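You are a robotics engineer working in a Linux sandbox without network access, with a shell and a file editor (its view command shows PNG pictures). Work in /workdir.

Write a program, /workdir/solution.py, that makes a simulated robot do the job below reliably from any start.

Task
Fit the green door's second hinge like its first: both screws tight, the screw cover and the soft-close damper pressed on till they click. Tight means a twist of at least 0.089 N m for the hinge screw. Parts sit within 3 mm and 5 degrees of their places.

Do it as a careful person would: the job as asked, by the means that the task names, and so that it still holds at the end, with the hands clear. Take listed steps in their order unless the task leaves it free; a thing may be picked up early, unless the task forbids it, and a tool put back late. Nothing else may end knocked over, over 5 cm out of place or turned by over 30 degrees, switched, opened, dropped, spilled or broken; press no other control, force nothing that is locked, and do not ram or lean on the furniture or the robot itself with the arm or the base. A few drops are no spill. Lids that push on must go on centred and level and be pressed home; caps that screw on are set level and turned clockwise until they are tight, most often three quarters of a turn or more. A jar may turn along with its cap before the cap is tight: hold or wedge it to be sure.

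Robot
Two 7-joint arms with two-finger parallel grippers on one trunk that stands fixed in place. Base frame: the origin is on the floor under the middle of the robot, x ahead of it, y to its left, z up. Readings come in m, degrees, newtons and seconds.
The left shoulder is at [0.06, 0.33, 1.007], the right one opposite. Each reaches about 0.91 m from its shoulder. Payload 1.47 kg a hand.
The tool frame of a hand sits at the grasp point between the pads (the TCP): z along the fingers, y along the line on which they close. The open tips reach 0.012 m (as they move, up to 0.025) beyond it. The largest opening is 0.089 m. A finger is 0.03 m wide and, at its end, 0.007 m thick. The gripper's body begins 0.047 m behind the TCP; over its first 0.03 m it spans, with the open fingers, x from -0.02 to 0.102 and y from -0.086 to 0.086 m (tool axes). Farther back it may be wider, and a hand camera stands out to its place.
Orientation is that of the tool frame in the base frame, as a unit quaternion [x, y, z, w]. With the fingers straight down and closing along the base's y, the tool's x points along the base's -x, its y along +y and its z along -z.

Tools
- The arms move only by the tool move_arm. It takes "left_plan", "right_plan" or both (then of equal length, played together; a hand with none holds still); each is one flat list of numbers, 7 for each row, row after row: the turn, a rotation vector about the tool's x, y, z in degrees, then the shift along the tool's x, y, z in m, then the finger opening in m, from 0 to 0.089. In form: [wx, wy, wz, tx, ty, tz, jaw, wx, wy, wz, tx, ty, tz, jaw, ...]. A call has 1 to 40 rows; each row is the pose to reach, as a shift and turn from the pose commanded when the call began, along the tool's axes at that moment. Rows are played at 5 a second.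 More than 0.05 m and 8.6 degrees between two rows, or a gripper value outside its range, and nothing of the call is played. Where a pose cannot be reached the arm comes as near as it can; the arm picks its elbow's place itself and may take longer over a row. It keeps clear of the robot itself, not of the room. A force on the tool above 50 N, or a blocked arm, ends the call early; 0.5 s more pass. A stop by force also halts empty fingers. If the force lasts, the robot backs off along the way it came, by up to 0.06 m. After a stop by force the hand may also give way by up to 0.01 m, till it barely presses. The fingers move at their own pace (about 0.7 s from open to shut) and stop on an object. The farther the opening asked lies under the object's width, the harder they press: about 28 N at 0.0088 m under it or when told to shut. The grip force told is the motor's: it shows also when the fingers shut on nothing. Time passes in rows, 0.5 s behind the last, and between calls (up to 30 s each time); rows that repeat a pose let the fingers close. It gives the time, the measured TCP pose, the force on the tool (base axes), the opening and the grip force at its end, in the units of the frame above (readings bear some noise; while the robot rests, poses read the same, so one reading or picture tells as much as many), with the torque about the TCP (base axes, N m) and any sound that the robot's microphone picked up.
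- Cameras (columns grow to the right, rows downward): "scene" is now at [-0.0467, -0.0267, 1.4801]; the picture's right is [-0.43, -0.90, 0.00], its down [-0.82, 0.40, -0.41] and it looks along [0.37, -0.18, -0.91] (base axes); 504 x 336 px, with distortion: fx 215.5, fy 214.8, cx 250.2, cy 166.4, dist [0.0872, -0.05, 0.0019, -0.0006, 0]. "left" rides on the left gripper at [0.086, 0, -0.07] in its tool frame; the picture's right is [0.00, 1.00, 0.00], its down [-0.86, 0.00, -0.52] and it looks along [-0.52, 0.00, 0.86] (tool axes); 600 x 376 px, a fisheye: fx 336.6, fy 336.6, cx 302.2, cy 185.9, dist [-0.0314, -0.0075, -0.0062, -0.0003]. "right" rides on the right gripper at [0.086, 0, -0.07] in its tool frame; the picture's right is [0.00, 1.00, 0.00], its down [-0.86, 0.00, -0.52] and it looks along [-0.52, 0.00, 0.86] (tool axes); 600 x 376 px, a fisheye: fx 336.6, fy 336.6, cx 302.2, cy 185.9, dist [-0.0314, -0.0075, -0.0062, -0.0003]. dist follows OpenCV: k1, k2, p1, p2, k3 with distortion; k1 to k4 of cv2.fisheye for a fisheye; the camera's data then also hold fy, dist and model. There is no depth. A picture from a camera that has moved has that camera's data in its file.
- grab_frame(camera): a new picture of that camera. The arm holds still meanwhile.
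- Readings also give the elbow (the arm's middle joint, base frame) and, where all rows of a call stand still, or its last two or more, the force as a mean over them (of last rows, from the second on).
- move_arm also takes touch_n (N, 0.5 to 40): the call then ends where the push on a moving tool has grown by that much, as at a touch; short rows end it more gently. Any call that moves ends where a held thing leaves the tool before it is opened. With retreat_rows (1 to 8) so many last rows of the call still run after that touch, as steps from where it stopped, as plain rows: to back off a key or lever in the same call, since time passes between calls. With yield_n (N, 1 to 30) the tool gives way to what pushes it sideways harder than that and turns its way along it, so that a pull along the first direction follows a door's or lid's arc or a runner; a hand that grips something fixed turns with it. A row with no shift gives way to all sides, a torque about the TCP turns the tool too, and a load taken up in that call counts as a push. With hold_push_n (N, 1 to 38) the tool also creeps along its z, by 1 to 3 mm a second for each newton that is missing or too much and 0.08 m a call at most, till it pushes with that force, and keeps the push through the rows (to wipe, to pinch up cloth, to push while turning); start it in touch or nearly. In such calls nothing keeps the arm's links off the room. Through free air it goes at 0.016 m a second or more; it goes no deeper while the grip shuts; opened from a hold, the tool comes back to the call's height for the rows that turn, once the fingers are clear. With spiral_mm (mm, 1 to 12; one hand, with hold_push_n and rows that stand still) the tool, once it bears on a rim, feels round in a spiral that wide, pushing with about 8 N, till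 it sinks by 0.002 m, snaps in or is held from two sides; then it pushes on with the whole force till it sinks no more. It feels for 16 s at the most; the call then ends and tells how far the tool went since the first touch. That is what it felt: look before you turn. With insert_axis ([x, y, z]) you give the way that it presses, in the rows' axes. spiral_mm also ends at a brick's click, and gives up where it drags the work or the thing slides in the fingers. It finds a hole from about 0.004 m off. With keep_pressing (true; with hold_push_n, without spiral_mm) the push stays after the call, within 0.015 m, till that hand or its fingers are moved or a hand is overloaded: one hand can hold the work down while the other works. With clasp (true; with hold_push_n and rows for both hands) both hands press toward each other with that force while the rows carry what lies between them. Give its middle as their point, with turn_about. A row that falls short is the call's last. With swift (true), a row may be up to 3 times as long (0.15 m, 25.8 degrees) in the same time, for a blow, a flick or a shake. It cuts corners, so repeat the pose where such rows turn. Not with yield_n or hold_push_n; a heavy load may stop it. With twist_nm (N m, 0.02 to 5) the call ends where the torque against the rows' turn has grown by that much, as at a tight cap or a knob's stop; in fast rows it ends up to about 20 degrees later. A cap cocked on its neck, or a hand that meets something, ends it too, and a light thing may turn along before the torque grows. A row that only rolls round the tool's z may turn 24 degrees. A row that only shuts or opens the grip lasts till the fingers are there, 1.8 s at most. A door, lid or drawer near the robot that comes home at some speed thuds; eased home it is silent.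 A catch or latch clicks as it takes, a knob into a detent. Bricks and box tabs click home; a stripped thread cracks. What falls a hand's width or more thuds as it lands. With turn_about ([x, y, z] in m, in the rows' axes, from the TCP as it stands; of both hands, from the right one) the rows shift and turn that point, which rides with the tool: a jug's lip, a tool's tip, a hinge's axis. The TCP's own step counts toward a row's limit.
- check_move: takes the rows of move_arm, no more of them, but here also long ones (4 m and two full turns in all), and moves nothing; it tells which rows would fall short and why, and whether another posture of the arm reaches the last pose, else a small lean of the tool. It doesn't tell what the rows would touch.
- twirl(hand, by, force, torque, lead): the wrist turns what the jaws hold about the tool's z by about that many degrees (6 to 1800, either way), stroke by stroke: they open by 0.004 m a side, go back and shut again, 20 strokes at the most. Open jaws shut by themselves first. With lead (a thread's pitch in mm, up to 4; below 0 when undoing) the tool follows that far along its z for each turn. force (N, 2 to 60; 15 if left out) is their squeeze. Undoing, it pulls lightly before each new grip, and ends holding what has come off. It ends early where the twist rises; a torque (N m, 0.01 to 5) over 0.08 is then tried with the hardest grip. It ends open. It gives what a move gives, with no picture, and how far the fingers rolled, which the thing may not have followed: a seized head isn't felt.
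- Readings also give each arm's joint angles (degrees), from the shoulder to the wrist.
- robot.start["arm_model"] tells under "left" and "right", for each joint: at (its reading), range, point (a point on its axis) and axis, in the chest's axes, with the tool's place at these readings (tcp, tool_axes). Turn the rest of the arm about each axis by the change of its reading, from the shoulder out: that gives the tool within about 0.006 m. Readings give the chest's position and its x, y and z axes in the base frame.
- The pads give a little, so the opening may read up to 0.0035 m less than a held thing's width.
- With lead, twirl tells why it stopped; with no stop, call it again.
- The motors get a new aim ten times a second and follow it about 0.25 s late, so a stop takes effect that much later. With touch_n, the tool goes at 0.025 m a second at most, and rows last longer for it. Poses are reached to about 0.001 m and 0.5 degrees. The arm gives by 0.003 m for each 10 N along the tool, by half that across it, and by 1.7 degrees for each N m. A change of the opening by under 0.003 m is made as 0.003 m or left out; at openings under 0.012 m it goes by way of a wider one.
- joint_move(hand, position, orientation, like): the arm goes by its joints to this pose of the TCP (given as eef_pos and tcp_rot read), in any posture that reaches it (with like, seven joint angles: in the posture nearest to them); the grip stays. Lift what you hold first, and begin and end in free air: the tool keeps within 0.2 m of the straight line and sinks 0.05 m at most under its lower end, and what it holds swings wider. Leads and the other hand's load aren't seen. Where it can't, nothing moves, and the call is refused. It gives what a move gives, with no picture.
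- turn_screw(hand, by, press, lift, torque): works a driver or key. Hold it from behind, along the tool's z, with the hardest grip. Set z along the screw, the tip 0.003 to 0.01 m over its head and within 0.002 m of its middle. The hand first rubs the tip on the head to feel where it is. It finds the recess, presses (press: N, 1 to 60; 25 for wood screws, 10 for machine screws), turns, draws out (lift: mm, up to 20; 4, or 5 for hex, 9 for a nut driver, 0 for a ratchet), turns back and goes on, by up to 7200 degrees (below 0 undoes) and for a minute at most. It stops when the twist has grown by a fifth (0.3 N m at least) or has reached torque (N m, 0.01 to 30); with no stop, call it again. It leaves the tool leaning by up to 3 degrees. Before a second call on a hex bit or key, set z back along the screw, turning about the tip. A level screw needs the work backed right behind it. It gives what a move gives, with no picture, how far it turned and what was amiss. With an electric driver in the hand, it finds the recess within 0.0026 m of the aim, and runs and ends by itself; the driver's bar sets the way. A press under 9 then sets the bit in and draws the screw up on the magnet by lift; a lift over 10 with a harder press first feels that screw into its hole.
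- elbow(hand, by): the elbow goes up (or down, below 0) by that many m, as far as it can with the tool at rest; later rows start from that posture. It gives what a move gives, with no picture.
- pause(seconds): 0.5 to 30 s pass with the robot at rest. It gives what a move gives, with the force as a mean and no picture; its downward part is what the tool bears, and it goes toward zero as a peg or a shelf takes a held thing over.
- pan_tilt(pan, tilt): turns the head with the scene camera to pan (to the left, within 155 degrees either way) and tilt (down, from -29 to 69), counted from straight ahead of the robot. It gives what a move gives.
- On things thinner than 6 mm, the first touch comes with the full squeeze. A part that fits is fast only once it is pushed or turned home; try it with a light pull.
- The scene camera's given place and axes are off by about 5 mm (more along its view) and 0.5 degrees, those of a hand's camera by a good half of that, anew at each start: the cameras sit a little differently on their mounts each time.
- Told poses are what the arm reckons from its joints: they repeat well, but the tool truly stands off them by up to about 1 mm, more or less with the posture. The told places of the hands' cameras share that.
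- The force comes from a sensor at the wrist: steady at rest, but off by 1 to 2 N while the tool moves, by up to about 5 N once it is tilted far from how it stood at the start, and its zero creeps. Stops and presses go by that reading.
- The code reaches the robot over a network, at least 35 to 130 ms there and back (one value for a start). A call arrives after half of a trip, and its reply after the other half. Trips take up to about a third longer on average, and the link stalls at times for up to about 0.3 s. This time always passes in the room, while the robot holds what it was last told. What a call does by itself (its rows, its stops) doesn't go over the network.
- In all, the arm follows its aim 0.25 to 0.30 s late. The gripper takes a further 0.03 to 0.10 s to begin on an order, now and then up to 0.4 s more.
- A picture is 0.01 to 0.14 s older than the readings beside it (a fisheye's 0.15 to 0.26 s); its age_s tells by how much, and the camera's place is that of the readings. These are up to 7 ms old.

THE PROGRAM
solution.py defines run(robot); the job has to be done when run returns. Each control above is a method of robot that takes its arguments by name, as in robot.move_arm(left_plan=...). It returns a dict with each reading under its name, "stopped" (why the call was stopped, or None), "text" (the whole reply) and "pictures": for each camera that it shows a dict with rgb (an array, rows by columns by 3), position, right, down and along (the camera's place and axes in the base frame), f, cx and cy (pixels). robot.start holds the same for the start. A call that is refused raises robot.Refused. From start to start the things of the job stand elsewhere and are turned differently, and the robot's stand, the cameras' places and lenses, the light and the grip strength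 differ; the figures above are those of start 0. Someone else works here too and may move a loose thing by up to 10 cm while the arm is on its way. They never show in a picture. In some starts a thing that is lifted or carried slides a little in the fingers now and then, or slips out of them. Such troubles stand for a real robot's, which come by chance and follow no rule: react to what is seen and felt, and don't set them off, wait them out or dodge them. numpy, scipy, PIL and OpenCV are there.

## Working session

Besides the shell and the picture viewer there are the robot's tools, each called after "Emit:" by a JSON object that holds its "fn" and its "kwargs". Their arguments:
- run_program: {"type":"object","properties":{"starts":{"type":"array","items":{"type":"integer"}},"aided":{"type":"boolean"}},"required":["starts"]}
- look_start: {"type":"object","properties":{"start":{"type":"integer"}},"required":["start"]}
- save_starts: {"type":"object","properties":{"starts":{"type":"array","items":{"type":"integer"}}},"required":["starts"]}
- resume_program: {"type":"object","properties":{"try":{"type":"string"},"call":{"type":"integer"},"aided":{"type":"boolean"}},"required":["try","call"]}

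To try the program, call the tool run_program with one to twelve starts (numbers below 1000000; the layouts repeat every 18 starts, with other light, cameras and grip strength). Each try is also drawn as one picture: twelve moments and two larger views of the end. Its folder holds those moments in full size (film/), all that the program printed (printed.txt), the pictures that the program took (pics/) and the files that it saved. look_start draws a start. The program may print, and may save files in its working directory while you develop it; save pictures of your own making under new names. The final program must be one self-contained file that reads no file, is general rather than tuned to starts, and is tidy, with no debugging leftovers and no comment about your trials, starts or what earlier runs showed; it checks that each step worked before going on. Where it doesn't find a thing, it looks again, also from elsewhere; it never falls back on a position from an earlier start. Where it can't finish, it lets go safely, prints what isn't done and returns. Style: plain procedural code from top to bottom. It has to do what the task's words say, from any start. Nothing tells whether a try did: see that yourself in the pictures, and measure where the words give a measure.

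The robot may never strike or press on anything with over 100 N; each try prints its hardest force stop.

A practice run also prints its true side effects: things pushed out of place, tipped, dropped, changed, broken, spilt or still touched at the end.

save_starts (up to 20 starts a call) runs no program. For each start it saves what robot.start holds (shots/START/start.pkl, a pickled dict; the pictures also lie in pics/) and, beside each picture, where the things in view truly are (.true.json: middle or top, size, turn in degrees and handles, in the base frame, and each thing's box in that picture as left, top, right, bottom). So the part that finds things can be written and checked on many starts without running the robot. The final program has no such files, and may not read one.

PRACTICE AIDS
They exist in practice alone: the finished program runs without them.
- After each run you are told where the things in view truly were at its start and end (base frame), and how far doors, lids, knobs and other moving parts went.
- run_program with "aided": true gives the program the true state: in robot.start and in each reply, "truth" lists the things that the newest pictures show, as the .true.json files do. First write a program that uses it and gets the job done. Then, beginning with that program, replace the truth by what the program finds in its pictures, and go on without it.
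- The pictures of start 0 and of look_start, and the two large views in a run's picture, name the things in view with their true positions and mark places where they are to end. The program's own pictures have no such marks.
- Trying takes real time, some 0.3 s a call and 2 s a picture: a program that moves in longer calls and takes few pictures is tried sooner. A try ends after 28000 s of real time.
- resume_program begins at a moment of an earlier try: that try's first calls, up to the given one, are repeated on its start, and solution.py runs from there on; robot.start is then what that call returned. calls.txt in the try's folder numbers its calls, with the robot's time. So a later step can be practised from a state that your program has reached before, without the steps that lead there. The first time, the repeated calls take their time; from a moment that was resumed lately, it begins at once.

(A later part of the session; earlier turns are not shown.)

View /workdir/view/a.png

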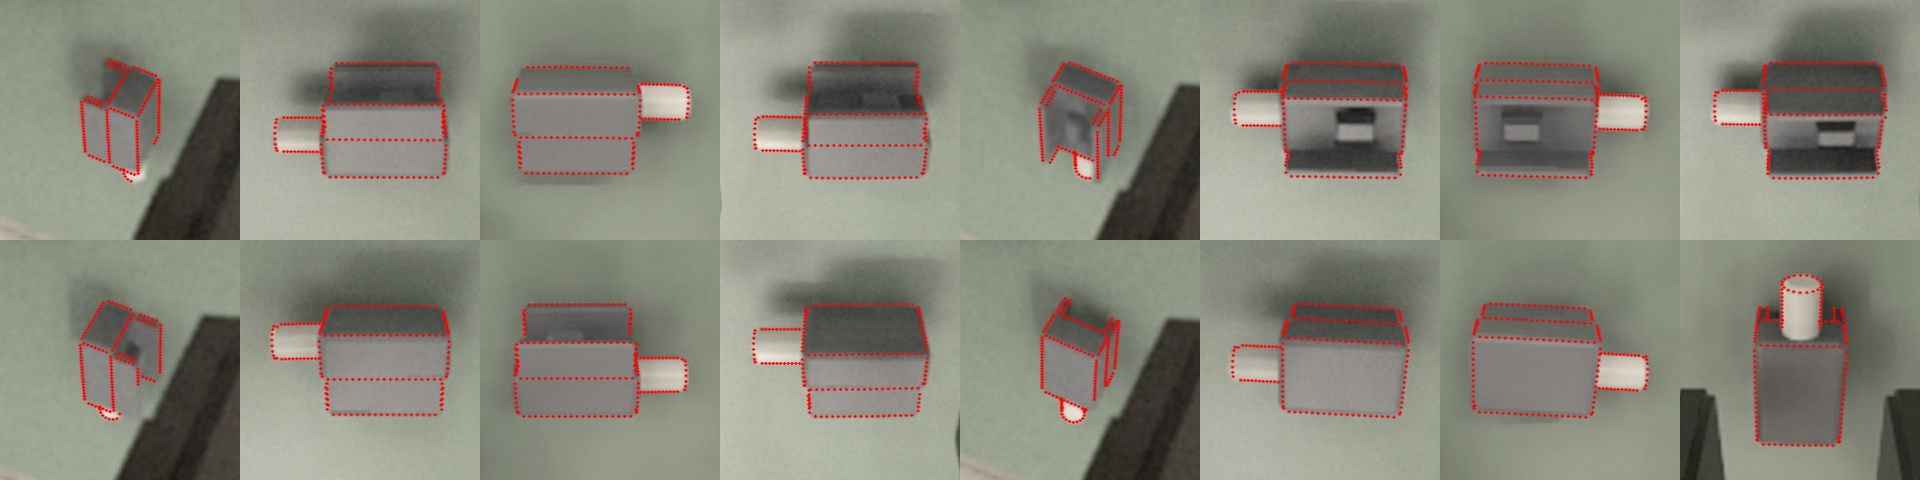

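```bash
cd /workdir; ls; ls src dev; wc -l src/*.py
```

```text
__pycache__
dev
pics
runs
shots
solution.py
src
start0
view
dev:
a1.py
a2.py
ba1.py
ba2.py
base.py
build.sh
c.py
cal.pkl
crop.py
d1.py
d2.py
d3.py
dots.pkl
e1.py
e2.py
ed.py
ex1.py
ex2.py
ex3.py
ex4.py
ex5.py
ex6.py
ex7.py
ex8.py
f1.py
f2.py
g1.py
g10.py
g2.py
g3.py
g4.py
g5.py
g6.py
g7.py
g8.py
g9.py
geo.py
h1.py
k2.py
k3.py
k4.py
k5.py
kin.py
lib.py
lm.py
log.py
m1.py
m2.py
m3.py
m4.py
mk.py
mont.py
o1.py
o2.py
p.py
pin.py
pin2.py
q1.py
q2.py
q3.py
q4.py
r1.py
r2.py
r3.py
r4.py
r5.py
r6.py
r7.py
r8.py
s1.py
s2.py
s3.py
s4.py
s5.py
s6.py
slip.py
slip2.py
src_043
st.py
t.py
tr.sh
v.py
world.pkl
x003_cam.npy
x003_tool.npy
x004.npy
x_pin.py
x_rec.py
x_turn.py

src:
00_head.py
10_geom.py
20_fit.py
25_models.py
30_search.py
40_motion.py
50_world.py
60_pick.py
70_steps.py
90_run.py
   31 src/00_head.py
  158 src/10_geom.py
  151 src/20_fit.py
   88 src/25_models.py
  178 src/30_search.py
  113 src/40_motion.py
  256 src/50_world.py
  314 src/60_pick.py
  312 src/70_steps.py
   70 src/90_run.py
 1671 total
```

```bash
cd /workdir; cat src/00_head.py src/10_geom.py src/20_fit.py
```

```text
"""Fits the door's second cup hinge: hinge into its bore, two screws, screw cover, soft-close damper."""
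import itertools

import cv2
import numpy as np
from numpy.linalg import inv
from scipy import ndimage
from scipy.spatial.transform import Rotation

MM = 0.001
FLIP = np.diag([1.0, -1.0, -1.0, 1.0])
OPEN = 0.089
HANDS = ("left", "right")
# The height of the TCP at which an empty hand passes over everything on the bench.
CRUISE = 1.05
SHOULDER = {"left": np.array([0.06, 0.33, 1.007]), "right": np.array([0.06, -0.33, 1.007])}
# The share of a model's edges that the pictures have to confirm: for a thing that is searched for, and for one whose place is known.
SURE, LIKELY = 0.38, 0.3

# What the program knows: the last reading, the jaws' orders, the cameras' mounts, the bench's height,
# the poses of the things that it has found, and what each hand holds (name, pose in the tool frame).
STATE = {}


class Setback(Exception):
    """A check has failed; the step has to be taken up again."""


class Slip(Setback):
    """A part has slipped in the fingers or out of them."""

# ---------------------------------------------------------------- geometry

def frame(position=(0, 0, 0), rotation=np.eye(3)):
    pose = np.eye(4)
    pose[:3, :3], pose[:3, 3] = rotation, position
    return pose


def shift(x=0.0, y=0.0, z=0.0):
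    return frame((x, y, z))


def turn(axis, degrees):
    return frame(rotation=Rotation.from_euler(axis, degrees, degrees=True).as_matrix())


def nudge(six):
    """The pose made of a shift (m) and a rotation vector (rad)."""
    return frame(six[:3], Rotation.from_rotvec(six[3:]).as_matrix())


def as_six(pose):
    return np.r_[pose[:3, 3], Rotation.from_matrix(pose[:3, :3]).as_rotvec()]


def apply(pose, points):
    return np.asarray(points, float) @ pose[:3, :3].T + pose[:3, 3]


def unit(v):
    return v / (np.linalg.norm(v, axis=-1, keepdims=True) + 1e-12)


def wrap(degrees):
    return (degrees + 180.0) % 360.0 - 180.0


def heading(vector):
    return float(np.degrees(np.arctan2(vector[1], vector[0])))


def angle_of(pose):
    return float(np.degrees(Rotation.from_matrix(pose[:3, :3]).magnitude()))


def apart(one, other):
    return float(np.linalg.norm(one[:3, 3] - other[:3, 3]))


def tilt_of(pose):
    return float(np.degrees(np.arccos(np.clip(abs(pose[2, 2]), 0, 1))))


def upright(position, facing):
    """A tool pose with the fingers straight down and the camera's side toward the heading `facing`."""
    return shift(*position) @ turn("z", facing) @ FLIP


def tip_reach(jaw):
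    """How far the finger tips stand beyond the TCP at this opening."""
    return float(np.interp(jaw, [0.0, 0.02, 0.04, 0.06, 0.075, 0.089], [0.0251, 0.0253, 0.0241, 0.0209, 0.0171, 0.012]))


def lens_pose(view):
    return view["tool"] @ STATE["mount"][view["hand"]]


def to_pixels(view, local):
    """Pixels of points given in the camera's own axes."""
    across = np.hypot(local[..., 0], local[..., 1]) + 1e-9
    angle = np.minimum(np.arctan2(across, local[..., 2]), 1.25)
    k, a2 = view["dist"], angle * angle
    scale = angle * (1 + a2 * (k[0] + a2 * (k[1] + a2 * (k[2] + a2 * k[3])))) / across
    return np.stack([view["cx"] + view["f"] * scale * local[..., 0], view["cy"] + view["fy"] * scale * local[..., 1]], -1)


def project(view, points):
    return to_pixels(view, apply(inv(lens_pose(view)), points))


def sight_lines(view, pixels):
    pixels = np.asarray(pixels, float)
    a, b = (pixels[..., 0] - view["cx"]) / view["f"], (pixels[..., 1] - view["cy"]) / view["fy"]
    bent, k = np.hypot(a, b) + 1e-9, view["dist"]
    angle = bent
    for _ in range(10):
        a2 = angle * angle
        angle = bent / (1 + a2 * (k[0] + a2 * (k[1] + a2 * (k[2] + a2 * k[3]))))
    local = np.stack([np.sin(angle) * a / bent, np.sin(angle) * b / bent, np.cos(angle)], -1)
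    return local @ lens_pose(view)[:3, :3].T


def on_level(view, pixels, height):
    """Where the sight lines of these pixels meet a level plane."""
    eye, lines = lens_pose(view)[:3, 3], sight_lines(view, pixels)
    return eye + lines * ((height - eye[2]) / lines[..., 2])[..., None]


def sample(image, pixels):
    flat = np.ascontiguousarray(pixels.reshape(-1, 2), np.float32)
    padded = np.concatenate([flat, np.zeros((-len(flat) % 512, 2), np.float32)]).reshape(-1, 512, 2)
    values = cv2.remap(image, padded, None, cv2.INTER_LINEAR, borderMode=cv2.BORDER_REPLICATE)
    return values.reshape((-1,) + image.shape[2:])[:len(flat)].reshape(pixels.shape[:-1] + image.shape[2:])


def inside_picture(view, pixels, margin=3):
    rows, columns = view["rgb"].shape[:2]
    u, v = pixels[..., 0], pixels[..., 1]
    return (u > margin) & (u < columns - 1 - margin) & (v > margin) & (v < rows - 1 - margin)


def hidden_by(boxes, points, eye):
    """Which of the points lie behind one of the boxes (low corner, high corner), seen from the eye."""
    hidden = np.zeros(len(points), bool)
    step = 1.0 / np.where(np.abs(eye - points) < 1e-9, 1e-9, eye - points)
    for low, high in boxes:
        a, b = (low - points) * step, (high - points) * step
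        enter, leave = np.minimum(a, b).max(1), np.maximum(a, b).min(1)
        hidden |= (enter < leave) & (leave > 0) & (enter < 1)
    return hidden


def finger_boxes(jaw):
    """The fingers and their links as boxes in the tool frame."""
    tip, inner, boxes = tip_reach(jaw), jaw / 2, []
    for half, near, far, back, front in ((0.016, 0.0, 0.007, -0.047, 0.0), (0.012, 0.0, 0.0125, -0.047, -0.012),
                                         (0.019, 0.003, 0.022, -0.056, -0.031), (0.019, 0.0, 0.045, -0.09, -0.048)):
        for side in (1, -1):
            ys = sorted((side * (inner + near), side * (inner + far)))
            boxes.append([[-half, ys[0], tip + back], [half, ys[1], tip + front]])
    return np.array(boxes)


def box_points(box, step):
    """Points over the faces of a box (low corner, high corner)."""
    axes = [np.linspace(low, high, int(np.ceil((high - low) / step)) + 1) for low, high in box.T]
    grid = np.stack(np.meshgrid(*axes, indexing="ij"), -1).reshape(-1, 3)
    return grid[((grid == box[0]) | (grid == box[1])).any(1)]


def box_distance(boxes, points):
    """How far each point lies outside the nearest box; below zero inside."""
    gaps = np.maximum(boxes[:, 0] - points[:, None], points[:, None] - boxes[:, 1])
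    return (np.linalg.norm(np.maximum(gaps, 0), axis=2) + np.minimum(gaps.max(2), 0)).min(1)


def grown(boxes, margin):
    return boxes + np.array([[-margin], [margin]])


def bounds(shape):
    return np.array([shape["boxes"][:, 0].min(0), shape["boxes"][:, 1].max(0)])


def heights(shape, pose):
    """The heights of the corners of a model's boxes."""
    return apply(pose, np.vstack([box_points(box, 1.0) for box in shape["boxes"]]))[:, 2]

# ---------------------------------------------------------------- edge models and their fit to pictures

def line(start, end, weight=1.0, spacing=1.5):
    """Samples along a straight edge given in mm: rows of point, direction and weight."""
    start, end = np.array(start, float), np.array(end, float)
    count = max(2, int(round(np.linalg.norm(end - start) / spacing)))
    points = start + (end - start) * ((np.arange(count) + 0.5) / count)[:, None]
    return np.c_[points * MM, np.tile(unit(end - start), (count, 1)), np.full(count, weight)]


def arc(centre, radius, first=0, last=360, weight=1.0, axis=2, spacing=1.5):
    count = max(10, int(round(np.radians(last - first) * radius / spacing)))
    a = np.radians(first + (last - first) * (np.arange(count) + 0.5) / count)
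    ring = np.roll(np.c_[np.cos(a), np.sin(a), 0 * a], axis + 1, axis=1)
    along = np.roll(np.c_[-np.sin(a), np.cos(a), 0 * a], axis + 1, axis=1)
    return np.c_[(np.array(centre, float) + radius * ring) * MM, along, np.full(count, weight)]


def rectangle(x0, x1, y0, y1, z, weight=1.0, spacing=1.5):
    return np.vstack([line((x0 + 0.8, y, z), (x1 - 0.8, y, z), weight, spacing) for y in (y0, y1)]
                     + [line((x, y0 + 0.8, z), (x, y1 - 0.8, z), weight, spacing) for x in (x0, x1)])


def box_edges(x0, x1, y0, y1, z0, z1, spacing=1.5):
    posts = [line((x, y, z0 + 0.8), (x, y, z1 - 0.8), 0.5, spacing) for x in (x0, x1) for y in (y0, y1)]
    return np.vstack([rectangle(x0, x1, y0, y1, z1, 1.0, spacing), rectangle(x0, x1, y0, y1, z0, 0.5, spacing)] + posts)


def model(edges, solids=(), rods=()):
    """Edges, the boxes that can hide them (x0, x1, y0, y1, z0, z1) and round rods (start, end, radius), all in mm."""
    boxes = np.array(solids, float).reshape(-1, 3, 2).transpose(0, 2, 1) * MM
    return {"edges": np.vstack([np.zeros((0, 7)), *edges]), "boxes": boxes, "rods": rods}


def outline(shape, eye):
    """The edge samples that a model shows to an eye (model axes), with the outlines of its rods."""
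    parts = [shape["edges"]]
    for start, end, radius in shape["rods"]:
        start, end = np.array(start, float), np.array(end, float)
        aside = unit(np.cross(end - start, eye / MM - (start + end) / 2)) * radius
        parts += [line(start + side * aside, end + side * aside, spacing=1.0) for side in (1, -1)]
    edges = np.vstack(parts)
    end_on = np.abs((unit(eye - edges[:, :3]) * edges[:, 3:6]).sum(1)) > 0.94
    return edges[~hidden_by(grown(shape["boxes"], -0.0003), edges[:, :3], eye) & ~end_on]


def screens(view, shape):
    """What may hide a model in a view, as (boxes, pose): the fingers, what they hold and the other known things."""
    things = list(STATE["things"].items()) + [(name, view["tool"] @ grip) for name, grip in view["held"]]
    return [(grown(finger_boxes(view["jaw"]), 0.0008), view["tool"])] + view["screens"] + [
        (grown(SHAPES[name]["boxes"], -0.0005), pose) for name, pose in things if SHAPES[name] is not shape and name != "keep off"]


def visible_edges(shape, pose, view):
    eye = lens_pose(view)[:3, 3]
    edges = outline(shape, apply(inv(pose), eye))
    points = apply(pose, edges[:, :3])
    shown = inside_picture(view, project(view, points))
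    for boxes, place in screens(view, shape) if shape is not FINGERS else ():
        shown &= ~hidden_by(boxes, apply(inv(place), points), apply(inv(place), eye))
    return edges[shown]


def nearest_edges(view, pixels, along, normals, reach):
    """For each sample: how far across (px) the best picture edge lies, and how clear it is (0 to 1)."""
    steps = np.arange(-reach - 1.5, reach + 1.51, 0.5)
    spots = pixels[:, None] + steps[None, :, None] * normals[:, None]
    profile = sum(sample(view["tone"], spots + s * along[:, None]) for s in (-1.2, 0.0, 1.2)) / 3
    slope = np.linalg.norm(profile[:, 2:] - profile[:, :-2], axis=2)
    middle, steps = slope[:, 1:-1], steps[2:-2]
    level = np.linalg.norm(profile[:, 2:-2], axis=2) + 25.0
    clear = 1 - np.exp(-np.maximum(middle - view["noise"], 0) / level / 0.05)
    peaks = (middle >= slope[:, :-2]) & (middle > slope[:, 2:])
    best = (peaks * (clear + 0.1 * middle / level) * np.exp(-0.5 * (steps / (0.8 * reach)) ** 2)).argmax(1)
    row = np.arange(len(best))
    before, top, after = slope[row, best], slope[row, best + 1], slope[row, best + 2]
    fine = np.clip(0.25 * (before - after) / np.minimum(before - 2 * top + after, -1e-6), -0.25, 0.25)
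    return steps[best] + fine, (clear * peaks)[row, best]


def edge_terms(shape, pose, view, reach):
    """For each visible sample: how its pixel moves across the edge as the model moves in the camera's axes (six
    columns), how far off the picture's edge lies, how clear that is, and the sample's weight."""
    edges, in_lens = visible_edges(shape, pose, view), inv(lens_pose(view)) @ pose
    if len(edges) < 4:
        return np.zeros((0, 9))
    points = apply(in_lens, edges[:, :3])
    pixels = to_pixels(view, points)
    along = unit(to_pixels(view, apply(in_lens, edges[:, :3] + 0.0005 * edges[:, 3:6])) - pixels)
    normals = np.c_[-along[:, 1], along[:, 0]]
    slopes = np.stack([((to_pixels(view, points + step) - pixels) * normals).sum(1) for step in 1e-5 * np.eye(3)], 1) / 1e-5
    return np.c_[slopes, np.cross(points, slopes), np.c_[nearest_edges(view, pixels, along, normals, reach)], edges[:, 6]]


def in_own_axes(terms, in_lens):
    """The six columns of edge_terms for motions along and about the model's own axes."""
    rotation, place = in_lens[:3, :3], in_lens[:3, 3]
    return np.c_[terms[:, :3] @ rotation, (terms[:, 3:6] - np.cross(place, terms[:, :3])) @ rotation]


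def best_step(slopes, terms, reach, gone, freedom):
    """The robust least-squares step, held back by each motion's freedom, and the share of edges that then agree."""
    gaps, clears, weights = terms[:, 6:].T
    hold = (np.maximum(freedom, 1e-4) * np.tile(np.repeat([MM, np.pi / 180], 3), len(gone) // 6)) ** -2.0
    step = np.zeros(len(gone))
    for _ in range(5):
        trust = 0.5 * weights * clears / (1 + ((gaps - slopes @ step) / (0.35 * reach)) ** 2) ** 1.5
        step = np.linalg.solve(slopes.T @ (slopes * trust[:, None]) + np.diag(hold), slopes.T @ (trust * gaps) - gone * hold)
    return step, float((weights * clears * np.exp(-0.5 * ((gaps - slopes @ step) / 0.7) ** 2)).sum() / (weights.sum() + 3.0))


def fit_pose(shape, views, pose, freedom, reaches=(5, 4, 3, 2, 1.5, 1.5)):
    """Pulls a model onto the pictures' edges. `freedom` is how far each of its six motions may plausibly go
    (mm and degrees, model axes). Returns the pose and the share of its edges that the pictures confirm."""
    first, share = pose, 0.0
    for reach in reaches:
        terms = [edge_terms(shape, pose, view, reach) for view in views]
        slopes = np.vstack([in_own_axes(t, inv(lens_pose(view)) @ pose) for t, view in zip(terms, views)])
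        step, share = best_step(slopes, np.vstack(terms), reach, as_six(inv(first) @ pose), freedom)
        pose = pose @ nudge(step)
    return pose, share


def calibrate(views, door, reaches):
    """Finds how the cameras sit on the hands, from the open fingers and, if given, the door. Returns the door's pose."""
    first, freedom = door, [4, 4, 4, 0.4, 0.4, 0.4] * 2 + [20, 20, 3, 0.05, 0.05, 3]
    for reach in reaches:
        terms, slopes = [], []
        for view in views:
            column = 6 * HANDS.index(view["hand"])
            for shape, pose in ((FINGERS, view["tool"]), (DOOR, door)):
                if pose is not None:
                    terms.append(edge_terms(shape, pose, view, reach))
                    slopes.append(np.zeros((len(terms[-1]), 18)))
                    slopes[-1][:, column:column + 6] = -terms[-1][:, :6]
                    slopes[-1][:, 12:] = in_own_axes(terms[-1], inv(lens_pose(view)) @ pose) * (shape is DOOR)
        gone = [as_six(inv(NOMINAL_MOUNT) @ STATE["mount"][hand]) for hand in HANDS]
        gone.append(np.zeros(6) if door is None else as_six(inv(first) @ door))
        step, _ = best_step(np.vstack(slopes), np.vstack(terms), reach, np.concatenate(gone), freedom)
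        STATE["mount"] = {hand: STATE["mount"][hand] @ nudge(step[6 * k:6 * k + 6]) for k, hand in enumerate(HANDS)}
        door = None if door is None else door @ nudge(step[12:])
    return door


def make_view(picture, hand, tool, jaw, held=()):
    view = {key: picture[key] for key in ("rgb", "f", "fy", "cx", "cy", "dist")}
    tone = cv2.GaussianBlur(picture["rgb"].astype(np.float32), (0, 0), 0.6)
    grain = np.linalg.norm(tone[:, 1:] - tone[:, :-1], axis=2)
    view.update(hand=hand, tool=tool, jaw=jaw, held=held, screens=[], tone=tone, noise=1.2 * float(np.median(grain)))
    return view
```

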